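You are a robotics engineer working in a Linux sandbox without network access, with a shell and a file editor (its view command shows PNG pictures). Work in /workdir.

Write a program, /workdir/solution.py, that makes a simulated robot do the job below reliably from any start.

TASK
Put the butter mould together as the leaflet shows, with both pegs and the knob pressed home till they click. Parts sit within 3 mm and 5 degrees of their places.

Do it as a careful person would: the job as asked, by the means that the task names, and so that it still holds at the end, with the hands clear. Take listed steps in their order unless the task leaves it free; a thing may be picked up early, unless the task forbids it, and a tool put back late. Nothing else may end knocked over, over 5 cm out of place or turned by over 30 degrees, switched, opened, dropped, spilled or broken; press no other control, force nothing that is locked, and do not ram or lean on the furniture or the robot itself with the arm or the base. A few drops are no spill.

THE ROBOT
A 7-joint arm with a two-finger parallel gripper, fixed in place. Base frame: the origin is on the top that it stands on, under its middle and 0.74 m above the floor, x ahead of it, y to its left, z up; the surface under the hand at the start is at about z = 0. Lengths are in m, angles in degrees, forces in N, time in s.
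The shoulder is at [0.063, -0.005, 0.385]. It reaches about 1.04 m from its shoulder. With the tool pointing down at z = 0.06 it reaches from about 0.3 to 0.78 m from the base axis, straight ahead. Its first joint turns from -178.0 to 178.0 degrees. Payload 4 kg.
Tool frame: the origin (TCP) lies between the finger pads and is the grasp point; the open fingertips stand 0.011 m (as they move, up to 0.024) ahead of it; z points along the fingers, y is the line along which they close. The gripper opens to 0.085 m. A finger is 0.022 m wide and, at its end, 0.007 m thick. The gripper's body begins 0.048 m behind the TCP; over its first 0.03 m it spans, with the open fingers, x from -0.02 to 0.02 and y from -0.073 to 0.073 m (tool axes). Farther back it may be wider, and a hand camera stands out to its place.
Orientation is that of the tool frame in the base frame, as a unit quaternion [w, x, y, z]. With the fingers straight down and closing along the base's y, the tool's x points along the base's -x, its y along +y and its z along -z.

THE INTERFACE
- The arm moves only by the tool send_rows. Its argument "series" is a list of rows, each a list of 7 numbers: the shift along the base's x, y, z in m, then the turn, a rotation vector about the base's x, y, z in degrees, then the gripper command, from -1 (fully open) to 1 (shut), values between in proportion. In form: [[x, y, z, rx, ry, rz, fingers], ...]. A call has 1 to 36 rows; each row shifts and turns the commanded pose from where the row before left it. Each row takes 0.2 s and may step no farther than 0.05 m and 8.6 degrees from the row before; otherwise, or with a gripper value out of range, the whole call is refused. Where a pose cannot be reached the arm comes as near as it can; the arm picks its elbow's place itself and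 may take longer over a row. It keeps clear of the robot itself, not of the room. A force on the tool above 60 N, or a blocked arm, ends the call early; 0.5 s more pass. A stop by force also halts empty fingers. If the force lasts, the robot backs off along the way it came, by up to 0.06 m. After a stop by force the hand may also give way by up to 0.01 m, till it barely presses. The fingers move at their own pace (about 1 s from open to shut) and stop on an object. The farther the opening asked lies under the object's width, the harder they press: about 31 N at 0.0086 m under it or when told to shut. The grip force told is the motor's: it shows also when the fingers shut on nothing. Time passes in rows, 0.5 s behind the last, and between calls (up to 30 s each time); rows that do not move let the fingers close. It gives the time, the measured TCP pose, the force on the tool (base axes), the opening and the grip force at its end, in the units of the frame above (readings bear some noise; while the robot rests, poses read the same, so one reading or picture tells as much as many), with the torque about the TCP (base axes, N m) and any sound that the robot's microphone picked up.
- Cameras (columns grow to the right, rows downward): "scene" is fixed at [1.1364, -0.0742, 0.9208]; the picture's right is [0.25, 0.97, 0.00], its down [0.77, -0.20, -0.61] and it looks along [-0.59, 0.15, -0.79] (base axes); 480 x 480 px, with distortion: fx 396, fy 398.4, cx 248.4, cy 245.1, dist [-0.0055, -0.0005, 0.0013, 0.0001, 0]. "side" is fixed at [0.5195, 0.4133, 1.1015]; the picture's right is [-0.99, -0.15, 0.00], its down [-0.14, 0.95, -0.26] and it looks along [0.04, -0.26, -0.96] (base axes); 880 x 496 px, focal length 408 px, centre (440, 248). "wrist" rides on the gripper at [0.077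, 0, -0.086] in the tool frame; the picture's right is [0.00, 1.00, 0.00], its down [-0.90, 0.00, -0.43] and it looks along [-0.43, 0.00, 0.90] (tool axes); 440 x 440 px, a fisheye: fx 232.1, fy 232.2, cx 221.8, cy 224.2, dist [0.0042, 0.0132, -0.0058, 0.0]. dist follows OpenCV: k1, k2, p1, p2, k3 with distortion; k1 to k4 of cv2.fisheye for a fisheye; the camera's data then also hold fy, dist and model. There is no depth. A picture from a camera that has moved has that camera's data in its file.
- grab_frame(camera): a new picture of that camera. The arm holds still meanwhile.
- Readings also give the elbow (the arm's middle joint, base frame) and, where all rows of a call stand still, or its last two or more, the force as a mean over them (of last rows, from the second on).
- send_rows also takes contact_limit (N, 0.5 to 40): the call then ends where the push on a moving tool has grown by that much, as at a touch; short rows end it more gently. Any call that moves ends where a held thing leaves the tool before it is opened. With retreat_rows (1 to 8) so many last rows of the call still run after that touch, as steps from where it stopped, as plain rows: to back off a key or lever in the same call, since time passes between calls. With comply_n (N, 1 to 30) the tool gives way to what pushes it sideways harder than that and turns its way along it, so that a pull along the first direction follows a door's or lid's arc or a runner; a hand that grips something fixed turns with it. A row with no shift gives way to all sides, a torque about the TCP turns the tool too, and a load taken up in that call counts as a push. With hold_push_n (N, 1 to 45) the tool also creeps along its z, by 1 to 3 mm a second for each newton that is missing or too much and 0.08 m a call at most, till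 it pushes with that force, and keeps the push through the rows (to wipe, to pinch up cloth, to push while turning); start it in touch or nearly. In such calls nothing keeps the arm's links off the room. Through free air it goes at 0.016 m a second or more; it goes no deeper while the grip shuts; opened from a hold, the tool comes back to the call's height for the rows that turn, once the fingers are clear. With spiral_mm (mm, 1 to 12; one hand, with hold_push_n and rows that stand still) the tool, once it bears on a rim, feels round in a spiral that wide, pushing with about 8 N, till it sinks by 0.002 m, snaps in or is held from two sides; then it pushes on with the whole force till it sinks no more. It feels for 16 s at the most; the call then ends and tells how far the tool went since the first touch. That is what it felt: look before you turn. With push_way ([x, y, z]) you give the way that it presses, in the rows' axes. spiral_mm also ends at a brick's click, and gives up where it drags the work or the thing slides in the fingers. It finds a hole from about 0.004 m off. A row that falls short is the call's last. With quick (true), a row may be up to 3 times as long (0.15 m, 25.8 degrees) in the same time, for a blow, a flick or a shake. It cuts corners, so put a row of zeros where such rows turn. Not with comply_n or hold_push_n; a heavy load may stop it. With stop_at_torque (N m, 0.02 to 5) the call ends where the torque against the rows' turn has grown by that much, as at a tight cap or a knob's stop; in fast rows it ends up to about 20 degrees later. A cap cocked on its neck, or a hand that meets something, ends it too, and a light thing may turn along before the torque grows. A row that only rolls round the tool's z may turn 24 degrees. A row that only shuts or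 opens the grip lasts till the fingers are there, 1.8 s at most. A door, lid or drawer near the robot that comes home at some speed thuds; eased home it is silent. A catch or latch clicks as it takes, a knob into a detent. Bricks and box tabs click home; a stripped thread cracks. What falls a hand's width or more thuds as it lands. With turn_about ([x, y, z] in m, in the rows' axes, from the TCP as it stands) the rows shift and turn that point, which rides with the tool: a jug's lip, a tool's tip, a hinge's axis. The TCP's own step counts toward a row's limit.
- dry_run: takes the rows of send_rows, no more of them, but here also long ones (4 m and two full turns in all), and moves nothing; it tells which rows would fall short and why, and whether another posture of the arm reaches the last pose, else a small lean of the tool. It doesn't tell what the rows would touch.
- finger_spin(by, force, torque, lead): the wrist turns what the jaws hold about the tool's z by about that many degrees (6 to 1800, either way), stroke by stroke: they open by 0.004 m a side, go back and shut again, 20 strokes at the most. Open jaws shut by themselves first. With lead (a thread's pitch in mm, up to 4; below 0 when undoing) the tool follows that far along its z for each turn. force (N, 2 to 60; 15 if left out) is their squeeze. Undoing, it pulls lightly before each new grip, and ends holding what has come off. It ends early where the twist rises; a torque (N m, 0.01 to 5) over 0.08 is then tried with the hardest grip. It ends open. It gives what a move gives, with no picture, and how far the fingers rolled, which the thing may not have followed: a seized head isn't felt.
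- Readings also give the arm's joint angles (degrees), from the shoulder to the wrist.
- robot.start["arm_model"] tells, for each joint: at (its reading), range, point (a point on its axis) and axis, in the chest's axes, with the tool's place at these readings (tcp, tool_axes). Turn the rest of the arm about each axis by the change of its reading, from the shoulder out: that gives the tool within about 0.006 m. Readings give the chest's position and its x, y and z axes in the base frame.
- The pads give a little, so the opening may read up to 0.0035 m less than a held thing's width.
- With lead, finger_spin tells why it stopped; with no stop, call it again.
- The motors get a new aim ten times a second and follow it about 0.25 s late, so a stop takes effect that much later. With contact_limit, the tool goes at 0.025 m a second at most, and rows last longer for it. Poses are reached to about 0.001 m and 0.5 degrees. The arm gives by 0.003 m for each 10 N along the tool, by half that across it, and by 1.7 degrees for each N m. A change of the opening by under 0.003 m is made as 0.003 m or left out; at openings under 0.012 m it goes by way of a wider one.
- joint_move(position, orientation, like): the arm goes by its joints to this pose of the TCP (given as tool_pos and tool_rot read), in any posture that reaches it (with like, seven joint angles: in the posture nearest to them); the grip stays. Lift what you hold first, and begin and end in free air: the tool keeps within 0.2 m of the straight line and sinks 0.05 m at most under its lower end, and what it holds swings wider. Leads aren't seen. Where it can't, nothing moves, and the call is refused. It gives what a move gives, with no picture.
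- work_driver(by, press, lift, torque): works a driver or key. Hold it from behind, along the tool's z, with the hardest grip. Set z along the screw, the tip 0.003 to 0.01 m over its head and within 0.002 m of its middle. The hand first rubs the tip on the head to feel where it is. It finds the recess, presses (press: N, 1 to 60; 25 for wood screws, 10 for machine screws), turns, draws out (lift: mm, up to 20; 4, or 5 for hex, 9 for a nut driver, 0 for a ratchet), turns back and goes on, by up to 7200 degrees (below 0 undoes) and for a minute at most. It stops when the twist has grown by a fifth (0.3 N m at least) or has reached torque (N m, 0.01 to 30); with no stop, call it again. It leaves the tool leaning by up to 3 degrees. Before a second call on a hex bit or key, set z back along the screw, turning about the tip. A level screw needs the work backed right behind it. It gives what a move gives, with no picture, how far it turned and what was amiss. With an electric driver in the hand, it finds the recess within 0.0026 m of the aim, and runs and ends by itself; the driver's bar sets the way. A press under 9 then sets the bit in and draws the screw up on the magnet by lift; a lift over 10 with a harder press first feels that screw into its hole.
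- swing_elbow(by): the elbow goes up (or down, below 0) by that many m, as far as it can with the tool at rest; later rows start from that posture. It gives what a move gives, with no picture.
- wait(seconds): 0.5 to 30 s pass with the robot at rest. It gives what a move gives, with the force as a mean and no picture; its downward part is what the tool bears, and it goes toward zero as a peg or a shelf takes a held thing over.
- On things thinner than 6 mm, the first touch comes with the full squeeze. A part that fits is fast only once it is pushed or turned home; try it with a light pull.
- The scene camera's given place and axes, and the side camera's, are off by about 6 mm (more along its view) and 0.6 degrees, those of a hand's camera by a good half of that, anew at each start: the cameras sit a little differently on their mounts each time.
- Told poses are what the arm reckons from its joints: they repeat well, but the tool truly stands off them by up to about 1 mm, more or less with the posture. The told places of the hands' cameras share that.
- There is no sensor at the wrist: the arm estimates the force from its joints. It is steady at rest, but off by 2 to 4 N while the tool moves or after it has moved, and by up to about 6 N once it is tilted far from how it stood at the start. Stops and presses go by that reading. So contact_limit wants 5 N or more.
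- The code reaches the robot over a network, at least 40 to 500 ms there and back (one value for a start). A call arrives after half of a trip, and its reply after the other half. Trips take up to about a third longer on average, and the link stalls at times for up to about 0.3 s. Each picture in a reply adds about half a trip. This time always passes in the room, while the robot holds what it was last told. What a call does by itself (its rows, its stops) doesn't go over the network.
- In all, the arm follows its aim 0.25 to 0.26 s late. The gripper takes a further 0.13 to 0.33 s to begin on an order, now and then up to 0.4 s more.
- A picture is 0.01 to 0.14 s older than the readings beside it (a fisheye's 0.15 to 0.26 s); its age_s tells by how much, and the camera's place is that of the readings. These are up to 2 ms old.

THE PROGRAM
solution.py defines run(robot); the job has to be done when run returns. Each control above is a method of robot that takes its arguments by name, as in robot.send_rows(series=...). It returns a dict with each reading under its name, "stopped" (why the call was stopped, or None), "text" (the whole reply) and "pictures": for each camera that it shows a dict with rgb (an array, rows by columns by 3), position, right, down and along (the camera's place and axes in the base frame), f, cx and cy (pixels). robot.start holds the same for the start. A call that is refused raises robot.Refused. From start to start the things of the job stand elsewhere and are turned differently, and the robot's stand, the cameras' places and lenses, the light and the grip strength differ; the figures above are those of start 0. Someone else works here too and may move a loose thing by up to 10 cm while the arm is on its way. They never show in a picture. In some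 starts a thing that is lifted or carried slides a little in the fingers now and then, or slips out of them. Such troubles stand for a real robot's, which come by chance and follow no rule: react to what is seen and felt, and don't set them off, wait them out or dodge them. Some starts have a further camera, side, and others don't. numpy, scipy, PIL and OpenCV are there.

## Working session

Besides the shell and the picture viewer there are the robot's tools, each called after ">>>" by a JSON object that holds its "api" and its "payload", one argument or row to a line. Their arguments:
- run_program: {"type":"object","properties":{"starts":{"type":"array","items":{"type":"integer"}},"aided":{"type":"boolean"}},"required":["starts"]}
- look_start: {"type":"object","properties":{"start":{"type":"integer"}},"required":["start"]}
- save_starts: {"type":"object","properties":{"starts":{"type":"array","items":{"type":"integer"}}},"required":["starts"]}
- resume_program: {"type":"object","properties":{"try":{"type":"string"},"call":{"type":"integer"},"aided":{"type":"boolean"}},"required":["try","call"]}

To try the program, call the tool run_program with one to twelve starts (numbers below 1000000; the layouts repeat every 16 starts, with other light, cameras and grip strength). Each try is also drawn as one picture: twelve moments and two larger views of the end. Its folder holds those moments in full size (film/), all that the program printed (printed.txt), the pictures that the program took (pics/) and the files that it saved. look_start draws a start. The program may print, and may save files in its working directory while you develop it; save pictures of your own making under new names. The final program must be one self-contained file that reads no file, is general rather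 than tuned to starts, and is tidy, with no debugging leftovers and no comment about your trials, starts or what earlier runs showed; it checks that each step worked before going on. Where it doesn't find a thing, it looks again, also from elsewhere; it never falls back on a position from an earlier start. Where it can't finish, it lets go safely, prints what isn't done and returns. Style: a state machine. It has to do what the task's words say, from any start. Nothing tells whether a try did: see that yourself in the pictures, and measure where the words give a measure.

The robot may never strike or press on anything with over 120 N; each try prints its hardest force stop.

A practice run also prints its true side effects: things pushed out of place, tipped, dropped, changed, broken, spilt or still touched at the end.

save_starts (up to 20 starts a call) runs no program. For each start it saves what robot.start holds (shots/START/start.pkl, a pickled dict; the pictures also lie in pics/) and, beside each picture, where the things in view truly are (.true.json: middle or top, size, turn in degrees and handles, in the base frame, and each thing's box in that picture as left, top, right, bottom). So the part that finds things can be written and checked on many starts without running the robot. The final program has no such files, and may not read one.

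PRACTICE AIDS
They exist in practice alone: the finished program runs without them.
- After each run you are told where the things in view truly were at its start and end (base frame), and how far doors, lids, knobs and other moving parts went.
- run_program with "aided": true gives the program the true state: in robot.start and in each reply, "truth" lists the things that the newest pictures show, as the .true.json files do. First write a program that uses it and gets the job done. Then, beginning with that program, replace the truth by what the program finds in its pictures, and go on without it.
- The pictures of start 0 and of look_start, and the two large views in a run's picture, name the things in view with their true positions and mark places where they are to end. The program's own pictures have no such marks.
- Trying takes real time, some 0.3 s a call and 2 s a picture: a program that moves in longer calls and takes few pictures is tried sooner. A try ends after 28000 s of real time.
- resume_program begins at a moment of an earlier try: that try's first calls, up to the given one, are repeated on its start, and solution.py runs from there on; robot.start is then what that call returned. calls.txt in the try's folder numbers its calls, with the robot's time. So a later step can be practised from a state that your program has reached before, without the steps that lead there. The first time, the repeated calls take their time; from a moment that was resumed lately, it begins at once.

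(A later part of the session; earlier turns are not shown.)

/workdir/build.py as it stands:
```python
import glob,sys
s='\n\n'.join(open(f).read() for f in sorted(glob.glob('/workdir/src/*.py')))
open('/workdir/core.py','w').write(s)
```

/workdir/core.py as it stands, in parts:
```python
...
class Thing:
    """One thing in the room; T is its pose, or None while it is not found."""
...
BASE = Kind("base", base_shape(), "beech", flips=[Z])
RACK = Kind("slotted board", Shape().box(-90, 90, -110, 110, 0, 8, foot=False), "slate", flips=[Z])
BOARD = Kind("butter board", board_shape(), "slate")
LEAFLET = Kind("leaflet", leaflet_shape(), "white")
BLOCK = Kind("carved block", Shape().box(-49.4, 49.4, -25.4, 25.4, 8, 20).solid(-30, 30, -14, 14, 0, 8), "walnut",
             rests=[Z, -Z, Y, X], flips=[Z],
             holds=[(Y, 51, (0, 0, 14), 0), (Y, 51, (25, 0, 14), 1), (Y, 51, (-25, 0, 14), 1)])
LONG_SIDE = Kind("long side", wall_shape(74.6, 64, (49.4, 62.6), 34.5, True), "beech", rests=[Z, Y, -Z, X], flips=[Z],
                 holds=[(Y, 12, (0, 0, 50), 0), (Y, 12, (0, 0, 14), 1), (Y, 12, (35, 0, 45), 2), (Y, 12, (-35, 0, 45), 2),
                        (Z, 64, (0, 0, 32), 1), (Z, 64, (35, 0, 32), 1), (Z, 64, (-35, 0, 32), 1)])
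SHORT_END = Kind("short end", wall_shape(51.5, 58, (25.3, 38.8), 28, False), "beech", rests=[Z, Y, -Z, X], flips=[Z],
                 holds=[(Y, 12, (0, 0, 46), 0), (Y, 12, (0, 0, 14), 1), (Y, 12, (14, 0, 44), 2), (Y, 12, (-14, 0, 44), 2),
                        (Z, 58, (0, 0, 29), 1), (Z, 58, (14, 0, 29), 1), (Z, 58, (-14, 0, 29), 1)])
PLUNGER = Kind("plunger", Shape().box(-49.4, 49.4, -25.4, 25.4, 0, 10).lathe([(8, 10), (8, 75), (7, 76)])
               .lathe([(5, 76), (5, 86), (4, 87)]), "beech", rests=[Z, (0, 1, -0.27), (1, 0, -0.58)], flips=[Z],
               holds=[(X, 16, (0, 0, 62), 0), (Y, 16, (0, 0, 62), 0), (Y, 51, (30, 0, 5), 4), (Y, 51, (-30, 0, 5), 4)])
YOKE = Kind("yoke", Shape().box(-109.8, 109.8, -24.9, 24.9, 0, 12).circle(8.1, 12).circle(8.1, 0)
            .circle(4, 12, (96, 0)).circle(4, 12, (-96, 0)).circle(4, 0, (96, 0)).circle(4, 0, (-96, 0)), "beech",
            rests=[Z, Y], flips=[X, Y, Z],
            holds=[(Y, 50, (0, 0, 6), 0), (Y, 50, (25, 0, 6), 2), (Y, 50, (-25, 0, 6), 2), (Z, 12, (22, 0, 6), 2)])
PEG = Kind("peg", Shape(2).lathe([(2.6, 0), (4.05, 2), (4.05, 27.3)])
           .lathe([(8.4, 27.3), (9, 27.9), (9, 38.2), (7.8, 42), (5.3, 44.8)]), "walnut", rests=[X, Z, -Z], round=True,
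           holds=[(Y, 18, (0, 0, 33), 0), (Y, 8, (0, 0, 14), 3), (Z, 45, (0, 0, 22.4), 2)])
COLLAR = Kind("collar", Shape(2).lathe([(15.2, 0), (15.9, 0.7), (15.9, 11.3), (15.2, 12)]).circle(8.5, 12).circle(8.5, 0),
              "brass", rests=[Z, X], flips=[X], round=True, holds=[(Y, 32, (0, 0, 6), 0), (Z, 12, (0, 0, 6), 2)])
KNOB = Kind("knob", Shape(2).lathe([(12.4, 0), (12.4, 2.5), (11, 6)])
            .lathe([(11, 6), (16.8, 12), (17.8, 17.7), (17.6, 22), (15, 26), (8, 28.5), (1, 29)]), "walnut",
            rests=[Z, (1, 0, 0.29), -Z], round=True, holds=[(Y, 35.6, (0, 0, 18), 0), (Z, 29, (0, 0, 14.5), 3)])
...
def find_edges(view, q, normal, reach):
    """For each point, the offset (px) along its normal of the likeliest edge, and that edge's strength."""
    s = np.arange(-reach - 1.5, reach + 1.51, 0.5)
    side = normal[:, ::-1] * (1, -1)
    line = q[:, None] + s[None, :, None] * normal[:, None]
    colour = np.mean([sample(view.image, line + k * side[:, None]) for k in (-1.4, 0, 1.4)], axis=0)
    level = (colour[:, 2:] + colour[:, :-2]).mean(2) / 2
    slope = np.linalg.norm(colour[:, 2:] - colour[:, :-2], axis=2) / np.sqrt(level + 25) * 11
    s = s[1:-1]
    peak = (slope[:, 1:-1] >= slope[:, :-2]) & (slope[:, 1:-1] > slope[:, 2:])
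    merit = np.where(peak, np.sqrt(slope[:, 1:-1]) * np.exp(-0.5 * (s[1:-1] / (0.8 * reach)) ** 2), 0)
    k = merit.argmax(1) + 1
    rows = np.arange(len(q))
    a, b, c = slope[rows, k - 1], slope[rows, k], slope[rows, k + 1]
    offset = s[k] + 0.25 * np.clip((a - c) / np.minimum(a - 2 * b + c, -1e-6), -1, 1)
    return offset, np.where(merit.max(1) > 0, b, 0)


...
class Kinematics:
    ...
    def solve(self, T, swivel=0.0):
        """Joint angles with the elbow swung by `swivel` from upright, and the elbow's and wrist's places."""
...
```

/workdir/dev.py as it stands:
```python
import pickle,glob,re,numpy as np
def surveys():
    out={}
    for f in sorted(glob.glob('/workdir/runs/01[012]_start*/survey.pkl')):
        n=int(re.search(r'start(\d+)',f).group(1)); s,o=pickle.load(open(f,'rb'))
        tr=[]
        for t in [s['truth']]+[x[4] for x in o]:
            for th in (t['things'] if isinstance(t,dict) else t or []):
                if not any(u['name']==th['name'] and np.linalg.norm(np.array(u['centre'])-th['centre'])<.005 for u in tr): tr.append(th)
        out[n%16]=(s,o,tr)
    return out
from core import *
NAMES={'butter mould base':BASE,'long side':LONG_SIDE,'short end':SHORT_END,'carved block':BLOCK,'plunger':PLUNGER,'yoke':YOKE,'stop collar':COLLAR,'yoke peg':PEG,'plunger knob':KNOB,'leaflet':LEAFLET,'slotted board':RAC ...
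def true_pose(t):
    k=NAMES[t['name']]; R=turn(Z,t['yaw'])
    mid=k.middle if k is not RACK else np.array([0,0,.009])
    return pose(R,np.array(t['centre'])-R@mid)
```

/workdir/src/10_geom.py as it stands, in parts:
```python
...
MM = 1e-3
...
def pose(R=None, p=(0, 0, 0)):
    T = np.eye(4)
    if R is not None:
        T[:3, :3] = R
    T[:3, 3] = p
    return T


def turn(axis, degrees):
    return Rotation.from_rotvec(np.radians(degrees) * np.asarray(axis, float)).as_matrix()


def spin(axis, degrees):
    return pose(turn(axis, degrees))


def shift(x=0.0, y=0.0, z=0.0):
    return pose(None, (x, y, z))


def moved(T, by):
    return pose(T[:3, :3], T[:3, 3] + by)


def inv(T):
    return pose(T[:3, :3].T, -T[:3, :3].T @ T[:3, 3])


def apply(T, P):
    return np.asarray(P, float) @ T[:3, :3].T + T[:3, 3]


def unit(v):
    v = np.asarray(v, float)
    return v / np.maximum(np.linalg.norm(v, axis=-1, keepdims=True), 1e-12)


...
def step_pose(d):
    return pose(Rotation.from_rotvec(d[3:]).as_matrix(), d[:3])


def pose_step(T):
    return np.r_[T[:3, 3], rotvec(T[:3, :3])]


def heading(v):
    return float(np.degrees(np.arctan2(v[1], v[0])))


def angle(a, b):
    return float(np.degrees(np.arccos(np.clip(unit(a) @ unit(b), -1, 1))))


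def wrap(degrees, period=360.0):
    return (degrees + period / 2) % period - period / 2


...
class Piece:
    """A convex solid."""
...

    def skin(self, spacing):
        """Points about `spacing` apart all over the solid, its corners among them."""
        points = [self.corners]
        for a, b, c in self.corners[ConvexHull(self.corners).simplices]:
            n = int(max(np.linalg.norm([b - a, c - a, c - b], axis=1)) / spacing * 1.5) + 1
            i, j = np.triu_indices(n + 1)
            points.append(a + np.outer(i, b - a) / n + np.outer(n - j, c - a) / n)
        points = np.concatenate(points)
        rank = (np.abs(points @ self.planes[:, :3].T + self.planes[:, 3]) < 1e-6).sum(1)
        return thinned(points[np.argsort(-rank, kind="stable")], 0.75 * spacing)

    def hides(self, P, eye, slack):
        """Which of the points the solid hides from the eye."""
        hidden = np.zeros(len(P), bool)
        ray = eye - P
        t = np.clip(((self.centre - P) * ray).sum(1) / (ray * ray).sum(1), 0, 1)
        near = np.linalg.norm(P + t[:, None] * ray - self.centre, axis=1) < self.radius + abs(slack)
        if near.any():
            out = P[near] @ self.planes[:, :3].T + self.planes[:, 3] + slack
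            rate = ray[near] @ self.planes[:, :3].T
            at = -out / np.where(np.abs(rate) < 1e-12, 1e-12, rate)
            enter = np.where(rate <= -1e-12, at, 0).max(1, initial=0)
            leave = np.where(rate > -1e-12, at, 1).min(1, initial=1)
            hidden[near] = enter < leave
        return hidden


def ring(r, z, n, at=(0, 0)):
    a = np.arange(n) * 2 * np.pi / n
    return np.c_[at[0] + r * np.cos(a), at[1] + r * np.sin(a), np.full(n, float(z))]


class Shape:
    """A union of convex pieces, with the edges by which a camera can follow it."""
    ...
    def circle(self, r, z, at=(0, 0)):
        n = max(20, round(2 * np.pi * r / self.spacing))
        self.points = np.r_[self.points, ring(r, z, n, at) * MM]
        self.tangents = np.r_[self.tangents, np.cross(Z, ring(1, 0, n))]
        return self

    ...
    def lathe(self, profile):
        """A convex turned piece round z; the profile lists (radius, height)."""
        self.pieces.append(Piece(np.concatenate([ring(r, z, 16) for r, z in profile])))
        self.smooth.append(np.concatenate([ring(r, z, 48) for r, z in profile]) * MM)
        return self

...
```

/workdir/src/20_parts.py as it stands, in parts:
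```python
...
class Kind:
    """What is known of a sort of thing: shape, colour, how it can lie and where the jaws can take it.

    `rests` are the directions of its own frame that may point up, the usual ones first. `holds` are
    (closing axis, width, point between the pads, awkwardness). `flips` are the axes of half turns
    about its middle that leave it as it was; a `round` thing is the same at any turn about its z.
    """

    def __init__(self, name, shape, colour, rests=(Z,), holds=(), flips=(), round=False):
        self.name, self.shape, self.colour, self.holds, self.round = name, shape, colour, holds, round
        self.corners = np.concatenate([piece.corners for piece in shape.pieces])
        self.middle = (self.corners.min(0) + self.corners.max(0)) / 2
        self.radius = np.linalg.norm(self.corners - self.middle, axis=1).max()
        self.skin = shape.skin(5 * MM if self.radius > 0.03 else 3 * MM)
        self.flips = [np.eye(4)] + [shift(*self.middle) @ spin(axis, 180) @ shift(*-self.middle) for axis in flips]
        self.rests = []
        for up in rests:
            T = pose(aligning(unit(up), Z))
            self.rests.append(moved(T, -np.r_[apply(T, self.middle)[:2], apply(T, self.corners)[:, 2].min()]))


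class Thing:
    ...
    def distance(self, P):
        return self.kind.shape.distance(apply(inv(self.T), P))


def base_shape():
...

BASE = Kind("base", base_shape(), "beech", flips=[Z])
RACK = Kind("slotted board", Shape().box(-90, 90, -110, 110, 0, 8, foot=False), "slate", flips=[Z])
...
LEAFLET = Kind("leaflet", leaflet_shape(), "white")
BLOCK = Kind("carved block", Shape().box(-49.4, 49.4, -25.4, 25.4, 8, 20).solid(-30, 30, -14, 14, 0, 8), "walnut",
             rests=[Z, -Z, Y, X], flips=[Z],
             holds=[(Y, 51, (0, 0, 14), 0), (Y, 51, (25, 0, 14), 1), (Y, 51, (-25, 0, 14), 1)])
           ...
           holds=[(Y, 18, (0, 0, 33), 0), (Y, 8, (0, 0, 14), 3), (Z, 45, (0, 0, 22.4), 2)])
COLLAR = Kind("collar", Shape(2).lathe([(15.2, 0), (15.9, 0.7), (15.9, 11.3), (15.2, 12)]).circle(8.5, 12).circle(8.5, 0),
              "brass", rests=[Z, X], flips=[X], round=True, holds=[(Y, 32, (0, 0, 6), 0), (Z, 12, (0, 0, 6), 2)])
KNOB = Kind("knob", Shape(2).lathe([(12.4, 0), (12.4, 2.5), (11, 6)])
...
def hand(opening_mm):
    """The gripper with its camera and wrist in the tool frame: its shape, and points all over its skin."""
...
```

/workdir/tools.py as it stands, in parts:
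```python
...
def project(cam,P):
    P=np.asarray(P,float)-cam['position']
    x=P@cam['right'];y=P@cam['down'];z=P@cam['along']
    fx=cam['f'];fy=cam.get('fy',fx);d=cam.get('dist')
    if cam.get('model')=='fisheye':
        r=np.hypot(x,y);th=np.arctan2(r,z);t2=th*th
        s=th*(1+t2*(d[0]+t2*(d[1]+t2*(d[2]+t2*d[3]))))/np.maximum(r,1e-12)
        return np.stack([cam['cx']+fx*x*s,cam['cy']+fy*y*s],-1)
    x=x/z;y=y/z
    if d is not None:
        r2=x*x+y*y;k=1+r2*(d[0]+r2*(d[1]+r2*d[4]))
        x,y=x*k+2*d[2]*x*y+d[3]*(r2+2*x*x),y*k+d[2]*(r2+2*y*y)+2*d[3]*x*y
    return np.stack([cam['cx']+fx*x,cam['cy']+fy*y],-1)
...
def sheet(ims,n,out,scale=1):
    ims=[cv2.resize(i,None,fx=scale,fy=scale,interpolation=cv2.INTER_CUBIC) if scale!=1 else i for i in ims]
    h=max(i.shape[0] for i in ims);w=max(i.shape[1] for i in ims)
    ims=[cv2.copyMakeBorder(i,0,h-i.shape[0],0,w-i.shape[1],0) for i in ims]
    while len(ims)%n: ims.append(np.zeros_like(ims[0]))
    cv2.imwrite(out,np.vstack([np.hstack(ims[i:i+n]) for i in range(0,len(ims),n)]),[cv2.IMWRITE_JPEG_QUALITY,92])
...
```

View /workdir/v/a.png

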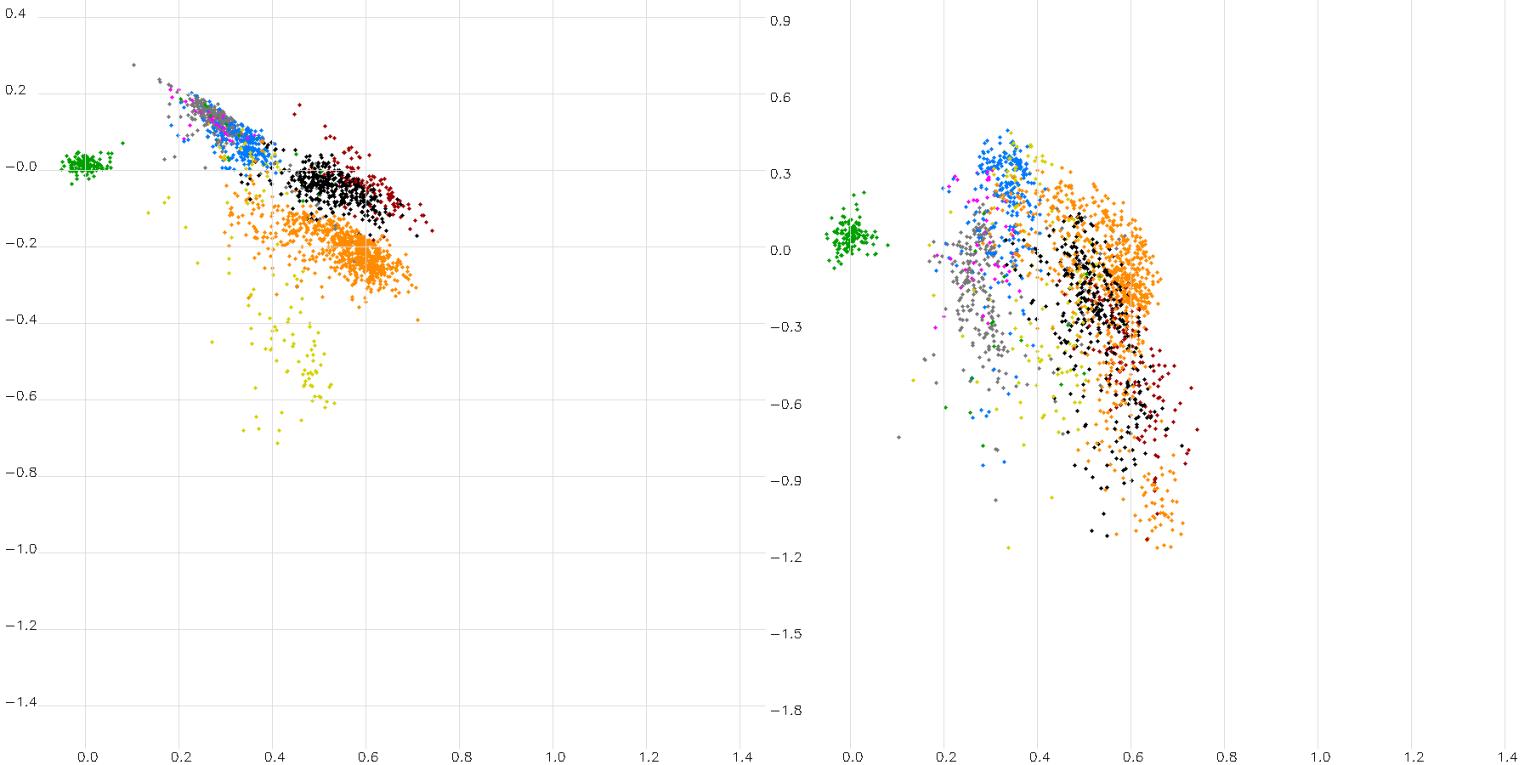

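```bash
cd /workdir; python - <<'EOF'
p='/workdir/src/10_geom.py'; s=open(p).read()
s=s.replace('''    def hides(self, P, eye, slack):
        hidden = np.zeros(len(P), bool)
        for piece''','''    def tube(self, inner, profile):
        """A turned piece with a bore, made of sectors."""
        rings = np.array([ring(r, z, 16) for r, z in profile + [(inner, profile[0][1]), (inner, profile[-1][1])]])
        self.pieces += [Piece(np.r_[rings[:, k - 1], rings[:, k]]) for k in range(16)]
        self.smooth.append(np.concatenate([ring(r, z, 48) for r, z in profile]) * MM)
        return self.circle(inner, profile[0][1]).circle(inner, profile[-1][1])

    def add(self, other, T):
        for piece in other.pieces:
            self.pieces.append(Piece(apply(T, piece.corners) / MM))
        self.smooth += [apply(T, cloud) for cloud in other.smooth]
        self.points = np.r_[self.points, apply(T, other.points)]
        self.tangents = np.r_[self.tangents, other.tangents @ T[:3, :3].T]
        return self

    def hides(self, P, eye, slack):
        hidden = np.zeros(len(P), bool)
        for piece''')
s=s.replace('''def heading(v):''','''def frame_at(p):
    return pose(None, p)


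def heading(v):''')
open(p,'w').write(s)
p='/workdir/src/20_parts.py'; s=open(p).read()
s=s.replace("Shape(2).lathe([(15.2, 0), (15.9, 0.7), (15.9, 11.3), (15.2, 12)]).circle(8.5, 12).circle(8.5, 0),\n              \"brass\", ","Shape(2).tube(8.5, [(15.2, 0), (15.9, 0.7), (15.9, 11.3), (15.2, 12)]), \"brass\",\n              ")
s=s.replace("flips=(), round=False):\n","flips=(), round=False, dyed=slice(None)):\n")
s=s.replace("        self.corners = np.concatenate([piece.corners for piece in shape.pieces])","        self.dyed = shape.pieces[dyed]\n        self.corners = np.concatenate([piece.corners for piece in shape.pieces])")
s=s.replace('base_shape(), "beech", flips=[Z])','base_shape(), "beech", flips=[Z], dyed=slice(1, None))')
s=s.replace("a `round` thing is the same at any turn about its z.\n","a `round` thing is the same at any turn about its z.\n    `dyed` picks the pieces that have the colour.\n")
s=s.replace('"walnut",\n             rests=[Z, -Z, Y, X]','"carved",\n             rests=[Z, -Z, Y, X]')
open(p,'w').write(s)
EOF
cat > src/30_vision.py <<'EOF'
# ---------------------------------------------------------------- pictures

def soft(x, width):
    return 1 / (1 + np.exp(np.clip(-x / width, -30, 30)))


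class Camera:
    """What is learnt of the hand's camera: how it sits on its mount, and the table's colour in it."""

    def __init__(self):
        self.mount = np.eye(4)
        self.margin = 12
        self.table = None

    def learn_colour(self, views):
        rgb = np.concatenate([view.image[30:230:3, 80:360:3].reshape(-1, 3) for view in views])
        chroma = np.log((rgb[:, [0, 2]] + 6) / (rgb[:, [1]] + 6))
        counts, *edges = np.histogram2d(*chroma.T, bins=60, range=[(-0.9, -0.15), (-0.6, 0.3)], weights=rgb[:, 1])
        peak = np.unravel_index(ndimage.gaussian_filter(counts, 2).argmax(), counts.shape)
        near = np.linalg.norm(chroma - [edge[k] for edge, k in zip(edges, peak)], axis=1) < 0.1
        self.table = np.median(rgb[near], axis=0)


class View:
    """One picture of the hand's fisheye camera."""

    def __init__(self, picture, camera, tool, opening):
        self.camera, self.tool = camera, tool
        axes = np.c_[picture["right"], picture["down"], picture["along"]]
        self.told = pose(Rotation.from_matrix(axes).as_matrix(), picture["position"])
        self.focal = np.array([picture["f"], picture.get("fy", picture["f"])], float)
        self.centre = np.array([picture["cx"], picture["cy"]], float)
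        self.dist = np.asarray(picture["dist"], float)
        self.image = cv2.GaussianBlur(np.asarray(picture["rgb"], np.float32), (0, 0), 0.6)
        fingers = self.silhouette(hand(round(opening / MM))[0].pieces, tool, camera.margin)
        rows, columns = np.indices(fingers.shape)
        self.clear = np.pad(~fingers[4:-4, 4:-4], 4)
        self.clear &= np.hypot(columns - self.centre[0], rows - self.centre[1]) < 0.53 * fingers.shape[1]

    @property
    def T(self):
        return self.told @ self.camera.mount

    @property
    def eye(self):
        return self.T[:3, 3]

    def project(self, P):
        x, y, z = np.moveaxis(apply(inv(self.T), P), -1, 0)
        r = np.maximum(np.hypot(x, y), 1e-12)
        a = np.minimum(np.arctan2(r, z), 1.6)
        d, a2 = self.dist, a * a
        s = a * (1 + a2 * (d[0] + a2 * (d[1] + a2 * (d[2] + a2 * d[3])))) / r
        return np.stack([x * s, y * s], -1) * self.focal + self.centre

    def sees(self, q):
        column, row = np.moveaxis(np.clip(np.rint(q), 0, np.array(self.clear.shape[::-1]) - 1).astype(int), -1, 0)
        return self.clear[row, column]

    def silhouette(self, pieces, T, grown=0):
        mask = np.zeros(self.image.shape[:2], np.uint8)
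        for piece in pieces:
            q = np.rint(self.project(apply(T, piece.corners)) * 8).astype(np.int32)
            cv2.fillConvexPoly(mask, cv2.convexHull(q), 1, shift=3)
        return grow(mask, grown)

    @functools.cached_property
    def colours(self):
        """How well each pixel suits each material."""
        level = np.log((cv2.GaussianBlur(self.image, (0, 0), 0.6) + 6) / (self.camera.table + 6)).astype(np.float32)
        red, blue = level[..., 0] - level[..., 1], level[..., 2] - level[..., 1]
        glare = soft(self.image[..., 0] - 245, 4)
        table = soft(0.15 - red, 0.025) * soft(blue + 0.15, 0.03)
        warm = soft(red - blue - 0.43 + 0.07 * glare, 0.03)
        dark = soft(blue + 0.45 * red - 0.15, 0.025)
        yellow = soft(-blue - 0.62 * red, 0.03)
        grey = (1 - table) * (1 - warm)
        bright = np.maximum(soft(level[..., 0] - 0.45, 0.05), glare)
        return dict(table=table, beech=warm * (1 - 0.5 * dark), carved=warm * (0.7 + 0.3 * dark),
                    walnut=warm * (0.15 + 0.85 * dark) * (1 - bright), white=grey * bright + 0.4 * warm,
                    brass=np.maximum(warm * (0.3 * (1 - dark) + 0.7 * yellow), 0.9 * (1 - table) * glare),
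                    slate=grey * (1 - 0.3 * bright) + 0.5 * warm)


def grow(mask, by):
    disc = cv2.getStructuringElement(cv2.MORPH_ELLIPSE, (2 * by + 1, 2 * by + 1))
    return cv2.dilate(mask.astype(np.uint8), disc) > 0


def sample(image, q):
    q = np.asarray(q, np.float32)
    flat = q.reshape(-1, 2)
    rows = np.resize(flat, (-(-max(len(flat), 1) // 1024), 1024, 2))
    out = cv2.remap(image, rows, None, cv2.INTER_LINEAR, borderMode=cv2.BORDER_REPLICATE)
    return out.reshape((-1,) + image.shape[2:])[:len(flat)].reshape(q.shape[:-1] + image.shape[2:])


# ---------------------------------------------------------------- fitting shapes to edges

def visible_contour(view, shape, T, others):
    """The shape's contour at pose T, less what is hidden and what runs too close together to tell apart."""
    local, tangent = shape.contour(apply(inv(T), view.eye))
    P = apply(T, local)
    q = view.project(P)
    keep = view.sees(q)
    for other in others:
        back = inv(other.T)
        keep[keep] = ~other.kind.shape.hides(apply(back, P[keep]), apply(back, view.eye), 0.3 * MM)
    local, P, q, tangent = local[keep], P[keep], q[keep], tangent[keep]
    along = view.project(P + tangent @ T[:3, :3].T * 0.2 * MM) - q
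    keep = np.linalg.norm(along, axis=1) > 0.3 * view.focal[0] * 0.2 * MM / np.linalg.norm(P - view.eye, axis=1)
    normal = unit(along)[:, ::-1] * (1, -1)
    if len(q) > 1:
        i, j = cKDTree(q).query_pairs(5.0, output_type="ndarray").T
        gap = np.abs(((q[j] - q[i]) * normal[i]).sum(1))
        crowded = (np.abs((normal[i] * normal[j]).sum(1)) > 0.95) & (gap > 0.9) & (gap < 2.8)
        top = np.where(P[i, 2] > P[j, 2] + 3 * MM, i, np.where(P[j, 2] > P[i, 2] + 3 * MM, j, -1))
        keep[i[crowded & (top != i)]] = keep[j[crowded & (top != j)]] = False
    return local[keep], normal[keep]


def find_edges(view, q, normal, reach):
    """For each point, the offset (px) along its normal of the likeliest edge, and that edge's strength."""
    s = np.arange(-reach - 1.5, reach + 1.51, 0.5)
    side = normal[:, ::-1] * (1, -1)
    line = q[:, None] + s[None, :, None] * normal[:, None]
    colour = sum(sample(view.image, line + k * side[:, None]) for k in (-1.4, 0, 1.4)) / 3
    level = (colour[:, 2:] + colour[:, :-2]).mean(2) / 2
    slope = np.linalg.norm(colour[:, 2:] - colour[:, :-2], axis=2) / np.sqrt(level + 25) * 11
    s = s[1:-1]
    peak = (slope[:, 1:-1] >= slope[:, :-2]) & (slope[:, 1:-1] > slope[:, 2:])
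    merit = np.where(peak, np.sqrt(slope[:, 1:-1]) * np.exp(-0.5 * (s[1:-1] / (0.8 * reach)) ** 2), 0)
    k = merit.argmax(1) + 1
    rows = np.arange(len(q))
    a, b, c = slope[rows, k - 1], slope[rows, k], slope[rows, k + 1]
    offset = s[k] + 0.25 * np.clip((a - c) / np.minimum(a - 2 * b + c, -1e-6), -1, 1)
    return offset, np.where(merit.max(1) > 0, b, 0)


def edge_terms(view, contour, T, reach):
    """Per contour point: its place, how its picture moves along the normal with it, the edge's offset, a weight."""
    P, normal = apply(T, contour[0]), contour[1]
    q = view.project(P)
    offset, strength = find_edges(view, q, normal, reach)
    grad = np.stack([((view.project(P + 1e-5 * e) - q) * normal).sum(1) / 1e-5 for e in np.eye(3)], 1)
    return P, grad, offset, np.clip((strength - 4) / 12, 0, 1) / (1 + (offset / (0.3 * reach)) ** 2) ** 2


def jacobian(frame, P, grad):
    R = frame[:3, :3]
    return np.c_[grad @ R, np.cross(P - frame[:3, 3], grad) @ R]


def spread(*mm_and_degrees):
    return np.r_[np.array(mm_and_degrees[:3]) * MM, np.radians(mm_and_degrees[3:])]


def fit(shape, T, views, others, frame, sigma, reaches):
    """Moves the shape from T till its contour lies on the edges; `sigma` is how far it may be off in `frame`.

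    Gives the pose, and the share of the contour that has found an edge.
    """
    start, d, support = inv(frame) @ T, np.zeros(6), 0.0
    for k, reach in enumerate(reaches):
        if k % 3 == 0:
            contours = [(view, visible_contour(view, shape, T, others)) for view in views]
        terms = [edge_terms(view, contour, T, reach) for view, contour in contours if len(contour[0])]
        if sum(len(term[0]) for term in terms) < 8:
            return T, 0.0
        P, grad, offset, weight = map(np.concatenate, zip(*terms))
        J = jacobian(moved(frame, frame[:3, :3] @ d[:3]), P, grad)
        d = d + np.linalg.solve(J.T @ (J * weight[:, None]) + np.diag(sigma ** -2.0),
                                J.T @ (weight * offset) - d / sigma ** 2)
        T, support = frame @ step_pose(d) @ start, weight.mean()
    return T, float(support)


def calibrate(camera, shape, T, views):
    """Fits the pose of a thing that stands on the table together with the camera's seat on its mount."""
    sigma = np.r_[spread(100, 100, 1, 0.5, 0.5, 20), spread(4, 4, 4, 0.4, 0.4, 0.4)] / 3
    level = pose(turn(Z, heading(T[:3, 0])), np.r_[T[:2, 3], 0])
    for reach in (10, 10, 8, 8, 6, 6, 4, 4, 3, 3, 2.5, 2.5):
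        H = np.diag(sigma ** -2.0)
        g = -H @ np.r_[pose_step(inv(level) @ T), pose_step(camera.mount)]
        for view in views:
            contour = visible_contour(view, shape, T, [])
            if len(contour[0]):
                P, grad, offset, weight = edge_terms(view, contour, T, reach)
                J = np.c_[jacobian(T, P, grad), -jacobian(view.T, P, grad)]
                H, g = H + J.T @ (J * weight[:, None]), g + J.T @ (weight * offset)
        d = np.linalg.solve(H, g)
        T, camera.mount = T @ step_pose(d[:6]), camera.mount @ step_pose(d[6:])
    camera.margin = 5
    return T


# ---------------------------------------------------------------- finding things

def colour_match(kind, T, views, others):
    """How much more of the kind's colour lies inside its outline than just round it."""
    inside, outside = [np.zeros(0)], [np.full(5, 0.5)]
    for view in views:
        if view.sees(view.project(apply(T, kind.middle))):
            body = view.silhouette(kind.dyed, T)
            front, known = np.zeros_like(body), np.zeros_like(body)
            for other in others:
                if other.kind.colour != "slate" and np.linalg.norm(other.middle - T[:3, 3]) < 0.25:
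                    mask = view.silhouette(other.kind.dyed, other.T, 1)
                    known |= mask
                    if other.kind.holds and np.linalg.norm(other.middle - view.eye) < np.linalg.norm(T[:3, 3] - view.eye):
                        front |= mask
            colour = view.colours[kind.colour]
            inside.append(colour[~grow(~body, 1) & ~front & view.clear])
            outside.append(colour[grow(body, 4) & ~grow(body, 1) & ~known & view.clear])
    inside, outside = np.concatenate(inside), np.concatenate(outside)
    return float(inside.mean() - outside.mean()) if len(inside) > 10 else 0.0


@functools.lru_cache(maxsize=None)
def probes(kind, rest):
    """Points just under the top of a resting thing and points in the air round it, with weights."""
    T, step = kind.rests[rest], max(2 * MM, kind.radius / 22)
    corners = apply(T, kind.corners)
    x, y = [np.arange(-n, n + 1) * step for n in np.ceil((np.abs(corners[:, :2]).max(0) + 10 * MM) / step + 1)]
    z = np.arange(corners[:, 2].max() - 2 * MM, 0, -max(2 * MM, step / 2))
    P = np.stack(np.meshgrid(x, y, z, indexing="ij"), -1).reshape(-1, len(z), 3)
    depth = np.min([piece.distance(apply(inv(T), P)) for piece in kind.dyed], axis=0)
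    depth = np.maximum(depth, -0.5 * MM)
    top = (depth < depth.min(1, keepdims=True) + 0.2 * MM).argmax(1)
    P, depth = P[np.arange(len(P)), top], depth.min(1)
    inner, outer = P[depth < 0], P[(depth > 2 * MM) & (depth < 3 * MM + max(4 * MM, step))]
    inner, outer = [Q[np.random.default_rng(0).permutation(len(Q))[:120]] for Q in (inner, outer)]
    return np.r_[inner, outer], np.r_[np.full(len(inner), 1 / len(inner)), np.full(len(outer), -1 / len(outer))]


class Chart:
    """The colours that a set of views agree on, over a patch of the table and the air above it."""

    CELL = 3 * MM

    def __init__(self, views, low, high):
        self.views, self.low = views, np.asarray(low, float)
        self.grid = np.stack(np.meshgrid(*[np.arange(a, b, self.CELL) for a, b in zip(low, high)], indexing="ij"), -1)
        self.pixels = functools.lru_cache(maxsize=None)(self.pixels)
        self.layer = functools.lru_cache(maxsize=None)(self.layer)

    def pixels(self, storey):
        P = np.dstack([self.grid, np.full(self.grid.shape[:2], storey * 2 * self.CELL)])
        found = []
        for view in self.views:
            q, ray = view.project(P).astype(np.float32), view.eye - P
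            steep = ray[..., 2] / np.linalg.norm(ray, axis=-1)
            found.append((q, (view.sees(q) * np.clip(steep - 0.55, 0, 1) ** 2).astype(np.float32)))
        return found

    def layer(self, colour, storey):
        total, weights = 0, 0
        for view, (q, weight) in zip(self.views, self.pixels(storey)):
            total = total + weight * np.sqrt(cv2.remap(view.colours[colour], q, None, cv2.INTER_LINEAR))
            weights = weights + weight
        return (total / (weights + 1e-4)) ** 2

    def propose(self, kind, rest, level, allowed, count):
        """The poses at which the kind's colour best fills its outline."""
        points, weight = probes(kind, rest)
        storeys, storey = np.unique(np.rint((points[:, 2] + level) / (2 * self.CELL)).astype(int), return_inverse=True)
        volume = np.array([self.layer(kind.colour, k) for k in storeys])
        filled = ndimage.uniform_filter(volume[np.bincount(storey[weight > 0]).argmax()], 1 + 2 * int(kind.round) * 3)
        allowed = allowed & (filled > (0.1 if kind.round else 0.25))
        if kind.radius > 0.13:
            allowed[::2], allowed[:, ::2] = False, False
        cells = np.flatnonzero(allowed)
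        upright = kind.round and abs(kind.rests[rest][2, 2]) > 0.99
        period = 180 if any(abs((kind.rests[rest] @ F @ inv(kind.rests[rest]))[0, 0] + 1) < 1e-3 and
                            (kind.rests[rest] @ F @ inv(kind.rests[rest]))[2, 2] > 0.99 for F in kind.flips) else 360
        yaws = [0] if upright else np.arange(0, period, np.clip(round(0.3 / kind.radius), 4, 15))
        found = []
        for yaw in yaws:
            i, j = np.rint(points @ turn(Z, yaw)[:2].T / self.CELL).astype(int).T
            score = volume.take(cells[:, None] + (storey * allowed.shape[0] + i) * allowed.shape[1] + j, mode="clip") @ weight
            best = np.argsort(-score)[:150]
            found += [(score[k], *self.grid.reshape(-1, 2)[cells[k]], yaw) for k in best if score[k] > 0.15]
        found, chosen = np.array(sorted(found, reverse=True)).reshape(-1, 4), []
        while len(found) and len(chosen) < count:
            score, x, y, yaw = found[0]
            chosen.append((score, shift(x, y, level) @ spin(Z, yaw) @ kind.rests[rest]))
            found = found[(np.hypot(found[:, 1] - x, found[:, 2] - y) > max(8 * MM, 0.2 * kind.radius))
                          | (np.abs(wrap(found[:, 3] - yaw, period)) > 35)]
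        return chosen
EOF
python build.py; cat >> dev.py <<'EOF'
def draw(v,items,sc=3,colour=(0,0,255)):
    im=cv2.resize(np.clip(v.image[...,::-1],0,255).astype(np.uint8),None,fx=sc,fy=sc,interpolation=cv2.INTER_CUBIC)
    for th in items:
        if th.T is None: continue
        l,n=visible_contour(v,th.kind.shape,th.T,[o for o in items if o is not th and o.T is not None])
        for p in (v.project(apply(th.T,l))+.5)*sc-.5: cv2.circle(im,(int(p[0]*16),int(p[1]*16)),11,colour,-1,cv2.LINE_AA,4)
    return im
def survey_views(o,cam):
    V=[View(x[1],cam,x[2],x[3]) for x in o if x[0]!='scene']; cam.learn_colour(V); return V
EOF
cat > t3.py <<'EOF'
from dev import *
import tools
S=surveys(); ims=[]
for k in (8,14,7):
    cam=Camera(); V=survey_views(S[k][1],cam); print(cam.table)
    C=Chart(V,(0.0,-.6),(.95,.7))
    for c,z in (('table',0),('beech',5),('walnut',2),('brass',2),('slate',1),('white',15)):
        ims.append(cv2.cvtColor((C.layer(c,z)*255).astype(np.uint8).T[::-1].copy(),cv2.COLOR_GRAY2BGR))
tools.sheet(ims,6,'v/a.jpg',.85)
EOF
time python t3.py
```

```text
[116.47941 173.71646 159.91638]
[153.09177 227.59378 211.77711]
[112.64625 157.42389 138.77081]
real	0m4.105s
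user	0m3.313s
sys	0m1.092s
```

View /workdir/v/a.jpg

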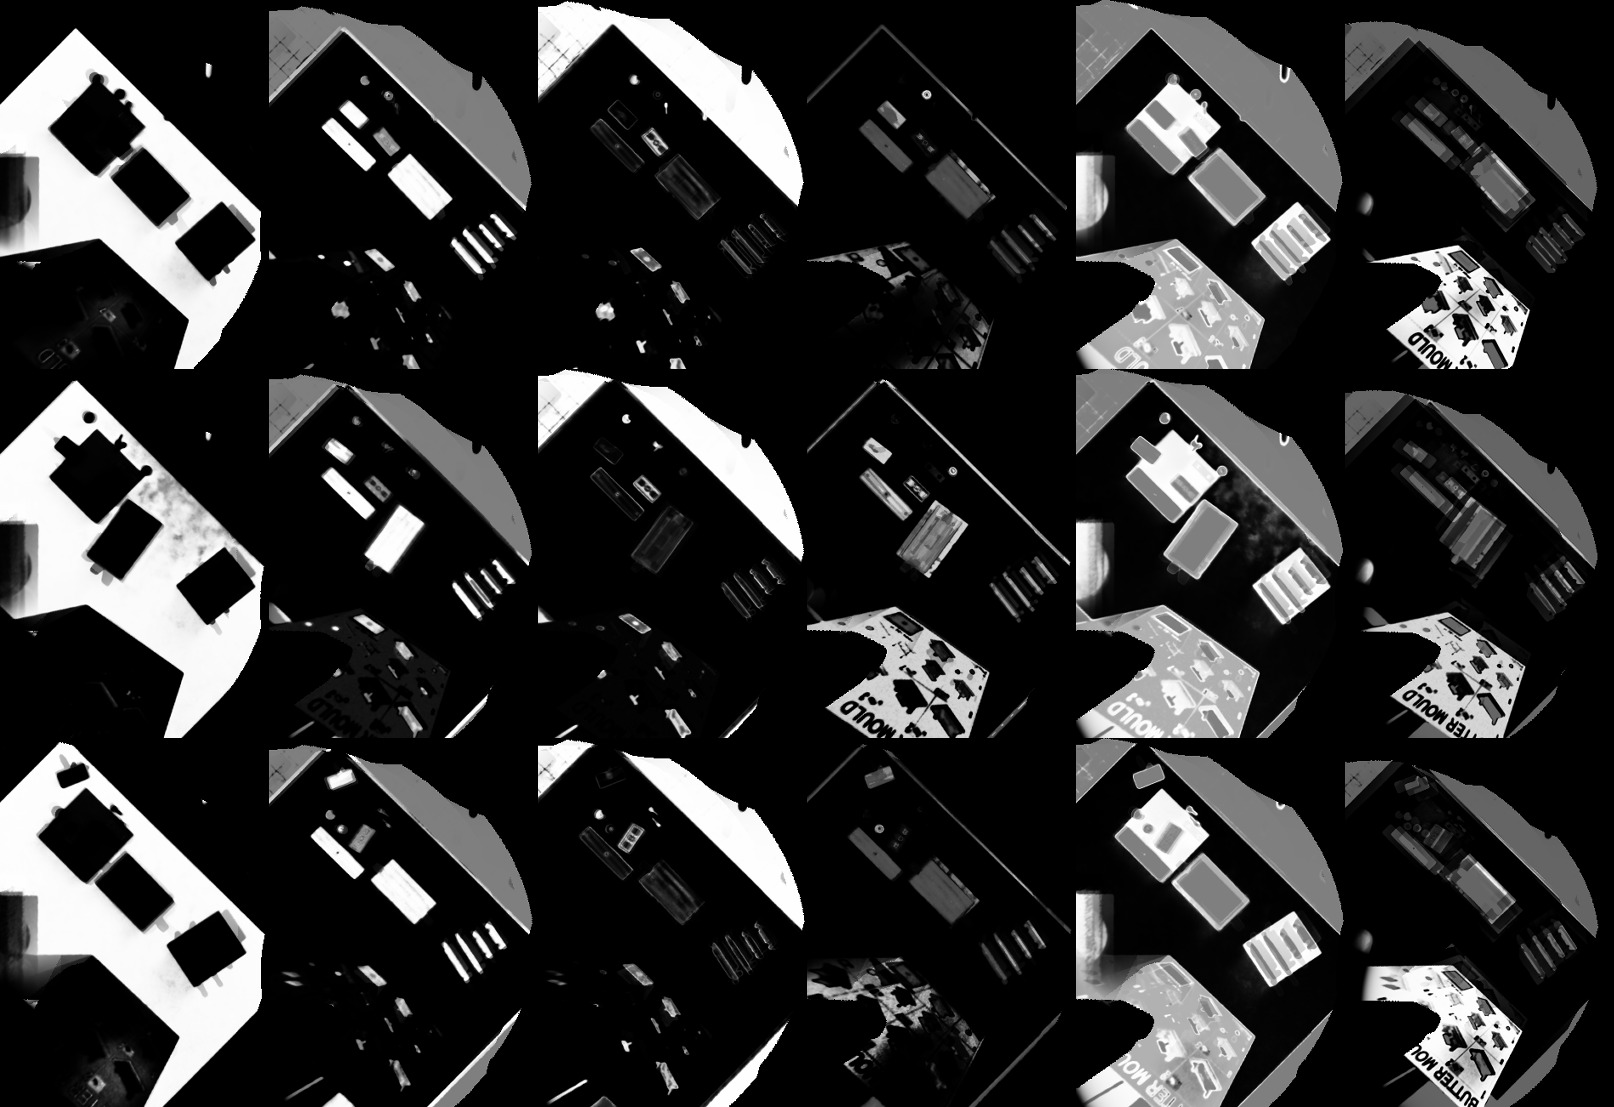

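```bash
cd /workdir; python - <<'EOF'
p='/workdir/src/10_geom.py'; s=open(p).read()
s=s.replace('''    def skin(self, spacing):
        """Points about''','''    @functools.cached_property
    def outline(self):
        return self.corners if self.radius < 0.05 else self.skin(self.radius / 4)

    def skin(self, spacing):
        """Points about''')
open(p,'w').write(s)
p='/workdir/src/30_vision.py'; s=open(p).read()
s=s.replace("self.project(apply(T, piece.corners)) * 8","self.project(apply(T, piece.outline)) * 8")
open(p,'w').write(s)
EOF
cat > src/35_world.py <<'EOF'
# ---------------------------------------------------------------- what is where

def best_views(views, p, count):
    """The views that see the point best: from near and from above."""
    ray = [view.eye - p for view in views]
    merit = [r[2] / np.linalg.norm(r) ** 2 * view.sees(view.project(p)) for view, r in zip(views, ray)]
    return [views[k] for k in np.argsort(merit)[::-1][:count] if merit[k] > 0.35 * max(merit)]


def canonical(kind, T):
    """The same pose of a round thing, turned about its axis till its x points as far down as it can."""
    if not kind.round:
        return T
    return T @ spin(Z, heading(-T[2, :2]) if abs(T[2, 2]) < 0.999 else -heading(T[:3, 0]))


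class World:
    """The table and the things on it."""

    LOW, HIGH = np.array([-0.2, -0.8]), np.array([1.05, 0.85])

    def __init__(self):
        self.mould, self.leaflet = Thing(BASE), Thing(LEAFLET)
        self.boards = [Thing(BOARD), Thing(RACK)]
        kinds = [YOKE, LONG_SIDE, LONG_SIDE, SHORT_END, SHORT_END, PLUNGER, BLOCK, KNOB, COLLAR, PEG, PEG]
        self.loose = [Thing(kind) for kind in kinds]
        self.edges = None

    def things(self, *but):
        every = [self.leaflet, self.mould, *self.boards, *self.loose]
        return [thing for thing in every if thing.T is not None and thing not in but]

    def near(self, p, reach, *but):
        return [thing for thing in self.things(*but) if np.linalg.norm(thing.middle - p) < reach + thing.kind.radius]

    def learn_table(self, chart):
        green = ndimage.binary_opening(chart.layer("table", 0) > 0.7, iterations=2)
        labels, _ = ndimage.label(green)
        sizes = np.bincount(labels[green])
        self.edges = ConvexHull(chart.grid[green & (sizes > 0.05 * sizes.max())[labels]]).equations

    def inland(self, P):
        """How far the points lie inside the table's edge."""
        return -(P[..., :2] @ self.edges[:, :2].T + self.edges[:, 2]).max(-1)

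    def clashes(self, kind, T, others):
        P = apply(T, kind.skin)
        for other in others:
            if other.kind.colour != "slate" or kind.colour == "slate":
                theirs = kind.shape.distance(apply(inv(T) @ other.T, other.kind.skin))
                if np.mean(other.distance(P) < -2 * MM) > 0.06 or np.mean(theirs < -2 * MM) > 0.06:
                    return True
        return False

    def stands(self, kind, T, others):
        """Whether something bears a thing at this pose."""
        P = apply(T, kind.skin)
        lowest = P[:, 2].min()
        return lowest > -7 * MM and min([lowest] + [other.distance(P).min() for other in others]) < 7 * MM

    def judge(self, kind, T, views, reaches, leeway=1.0, but=()):
        """Fits a thing of this kind from T; gives how well it then explains the pictures, and the pose."""
        middle = apply(T, kind.middle)
        others = self.near(middle, kind.radius + 0.08, *but)
        views = best_views(views, middle, 3)
        lean = 0.1 if not kind.holds else 0.06 / kind.radius
        sigma = leeway * spread(3, 3, 1.5 if kind.holds else 0.1, lean, lean, 4)
        hiding = [other for other in others if other.kind.colour != "slate" or not kind.round or abs(T[2, 2]) > 0.9]
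        T, support = fit(kind.shape, T, views, hiding, frame_at(middle), sigma, reaches)
        if not support or self.clashes(kind, T, others) or not self.stands(kind, T, others):
            return 0.0, T
        return support + colour_match(kind, T, views, others), canonical(kind, T)

    def search(self, thing, chart, anyhow=False):
        """Looks for the thing all over the chart; `anyhow` allows for its having been dropped."""
        kind, thing.T = thing.kind, None
        rests = range(len(kind.rests) if anyhow or kind.round else 1)
        levels = [0.0] if not kind.holds else [4 * MM, 18 * MM, 34 * MM] if anyhow else [6 * MM]
        proposals = []
        for rest, level in itertools.product(rests, levels):
            allowed = self.inland(chart.grid) > (-0.02 if kind.round else 0.0)
            P = np.c_[chart.grid[allowed], np.full(allowed.sum(), level + apply(kind.rests[rest], kind.middle)[2])]
            free = np.ones(len(P), bool)
            for other in self.things():
                if other.kind.colour != "slate":
                    close = np.linalg.norm(P - other.middle, axis=1) < other.kind.radius
                    free[close] &= other.distance(P[close]) > 2 * MM
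            allowed[allowed] = free
            proposals += chart.propose(kind, rest, level, allowed, 10)
        proposals.sort(key=lambda proposal: -proposal[0])
        reaches = (24, 24, 16, 12, 8, 6) if kind is LEAFLET else (7, 6, 5, 4, 3, 3)
        judged = [self.judge(kind, T, chart.views, reaches) for _, T in proposals[:30 if anyhow else 14]]
        score, T = max(judged, key=lambda pair: pair[0], default=(0.0, None))
        if score > 0.6:
            thing.T = T
        return score
EOF
python build.py; cat > t3.py <<'EOF'
from dev import *
import tools,time,sys
S=surveys(); ims=[]
def err(th,tr):
    if th.T is None: return 'NONE'
    c=[t for t in tr if NAMES[t['name']] is th.kind]; m=th.middle
    t=min(c,key=lambda t:np.linalg.norm(np.array(t['centre'])-m)); e=(m-t['centre'])*1e3
    if th.kind is RACK: e[2]+=5
    a=angle(th.T[:3,2],Z)-t['tilt'] if th.kind.round else wrap(heading(th.T[:3,0])-t['yaw'],180 if len(th.kind.flips)>1 else 360)
    return '%.0f,%.0f'%(np.linalg.norm(e),a)
for k in map(int,sys.argv[1:]):
    t0=time.time()
    cam=Camera(); V=survey_views(S[k][1],cam); tr=S[k][2]
    W=World(); C=Chart(V,W.LOW,W.HIGH); W.learn_table(C); out=[]
    s=W.search(W.leaflet,C); out.append((W.leaflet,s))
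    if W.leaflet.T is not None:
        for v in V: v.clear&=~v.silhouette(LEAFLET.shape.pieces,W.leaflet.T,4)
    C=Chart(V,W.LOW,W.HIGH)
    s=W.search(W.mould,C); W.mould.T=calibrate(cam,BASE.shape,W.mould.T,V); out.append((W.mould,s))
    C=Chart(V,W.LOW,W.HIGH)
    for th in W.loose[:7]+W.boards+W.loose[7:]: out.append((th,W.search(th,C)))
    print(k,'%.0fs'%(time.time()-t0),(pose_step(cam.mount)[:3]*1e3).round(0),' '.join('%s %.2f(%s)'%(th.kind.name[:3],s,err(th,tr)) for th,s in out),flush=True)
    pickle.dump(([th.T for th in [W.leaflet,W.mould]+W.boards+W.loose],W.edges,cam.mount),open('v/world%d.pkl'%k,'wb'))
    cv2.imwrite('v/w%d.jpg'%k,np.hstack([draw(V[i],W.things(),2)[:520] for i in (1,3)]))
EOF
export OMP_NUM_THREADS=1; (python t3.py 0 1 2 3 4 5 6 7 > v/o1.txt 2>&1 & python t3.py 8 9 10 11 12 13 14 15 > v/o2.txt 2>&1; wait); cat v/o1.txt v/o2.txt
```

```text
0 31s [-3.  2. -3.] lea 1.23(4,1) bas 1.20(1,-0) yok 1.10(55,-0) lon 1.55(1,0) lon 1.13(25,0) sho 1.66(1,0) sho 1.06(13,1) plu 0.00(NONE) car 1.58(157,-15) but 0.98(1,-90) slo 1.20(2,1) kno 1.53(2,1) col 0.94(10,68) peg 1.38(2,3) peg 0.84(231,2)
1 27s [-3. -0. -1.] lea 1.37(1,-0) bas 1.41(3,1) yok 1.00(52,-0) lon 1.45(3,-0) lon 1.44(3,-0) sho 1.45(3,0) sho 0.61(512,-90) plu 1.46(1,1) car 1.15(4,-0) but 0.71(583,-1) slo 1.09(4,0) kno 1.20(4,3) col 0.64(358,95) peg 0.83(220,-0) peg 0.76(519,0)
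8 29s [-2. -0.  1.] lea 1.40(1,1) bas 1.42(4,0) yok 1.15(48,-0) lon 1.59(5,1) lon 1.02(58,1) sho 1.72(6,0) sho 0.52(NONE) plu 1.12(17,1) car 1.31(5,-0) but 0.71(602,179) slo 1.22(6,1) kno 1.19(6,71) col 1.35(5,3) peg 0.58(NONE) peg 0.58(NONE)
9 26s [ 1.  1. -6.] lea 1.27(10,1) bas 1.25(5,0) yok 1.09(52,0) lon 1.55(6,1) lon 1.54(6,1) sho 1.64(8,1) sho 1.62(7,0) plu 1.67(4,0) car 1.41(147,-40) but 0.75(49,90) slo 1.05(38,1) kno 1.39(6,4) col 0.96(5,-29) peg 0.91(155,-12) peg 0.90(108,-11)
10 377s [-1. -0. -0.] lea 1.43(1,-0) bas 1.34(2,1) yok 0.98(51,0) lon 1.13(23,0) lon 1.01(56,0) sho 0.32(NONE) sho 0.32(NONE) plu 1.58(4,0) car 1.27(4,0) but 0.00(NONE) slo 0.96(592,7) kno 1.40(3,1) col 1.23(4,1) peg 1.20(3,3) peg 0.97(21,86)
11 16s [-0.  3. -3.] lea 1.23(4,-0) bas 1.38(1,-0) yok 1.17(50,-0) lon 1.50(1,0) lon 1.14(26,0) sho 1.48(1,1) sho 1.38(1,0) plu 1.68(3,-0) car 1.42(151,-0) but 1.32(1,0) slo 1.27(2,0) kno 1.46(1,2) col 1.38(1,1) peg 1.39(2,1) peg 0.99(815,91)
12 15s [ 1.  3. -4.] lea 1.42(7,0) bas 1.18(1,0) yok 1.13(53,-0) lon 1.51(2,0) lon 1.47(1,0) sho 0.84(954,-82) sho 0.38(NONE) plu 1.68(1,0) car 1.42(180,-30) but 1.24(1,0) slo 1.06(3,0) kno 1.55(1,3) col 1.44(2,2) peg 1.05(17,88) peg 1.10(834,1)
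13 15s [-1.  2. -5.] lea 0.66(49,15) bas 1.43(1,0) yok 1.10(50,-0) lon 1.57(2,1) lon 1.56(2,1) sho 1.59(2,1) sho 1.30(13,0) plu 0.00(NONE) car 1.50(153,-0) but 1.20(1,0) slo 1.17(3,1) kno 1.45(2,3) col 1.59(1,4) peg 1.45(2,0) peg 0.86(830,-0)
14 14s [-1.  2. -4.] lea 1.15(4,-0) bas 1.25(3,1) yok 1.08(50,-0) lon 1.47(5,-0) lon 0.40(NONE) sho 1.17(6,2) sho 0.71(11,3) plu 1.43(4,1) car 1.16(6,1) but 0.00(NONE) slo 0.93(602,7) kno 1.30(5,2) col 0.97(3,-14) peg 0.67(1009,-7) peg 0.90(984,-7)
15 15s [1. 3. 2.] lea 0.71(19,9) bas 1.40(1,0) yok 1.19(51,-0) lon 1.50(2,0) lon 1.47(2,0) sho 1.64(2,0) sho 1.50(2,0) plu 1.77(3,-0) car 1.43(151,-0) but 1.04(3,-90) slo 1.28(2,0) kno 1.16(2,-88) col 1.47(3,0) peg 1.38(2,0) peg 1.27(2,0)
```

```bash
cd /workdir; free -m; cat v/o1.txt | tail -3 | cut -c1-200; python -c "
import cv2,numpy as np
cv2.imwrite('v/a.jpg',np.vstack([cv2.imread('v/w%d.jpg'%k) for k in (11,14)]))"
```

```text
               total        used        free      shared  buff/cache   available
Mem:            3984         331        3678          13         192        3653
Swap:              0           0           0
0 31s [-3.  2. -3.] lea 1.23(4,1) bas 1.20(1,-0) yok 1.10(55,-0) lon 1.55(1,0) lon 1.13(25,0) sho 1.66(1,0) sho 1.06(13,1) plu 0.00(NONE) car 1.58(157,-15) but 0.98(1,-90) slo 1.20(2,1) kno 1.53(2,1) 
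1 27s [-3. -0. -1.] lea 1.37(1,-0) bas 1.41(3,1) yok 1.00(52,-0) lon 1.45(3,-0) lon 1.44(3,-0) sho 1.45(3,0) sho 0.61(512,-90) plu 1.46(1,1) car 1.15(4,-0) but 0.71(583,-1) slo 1.09(4,0) kno 1.20(4,3)
```

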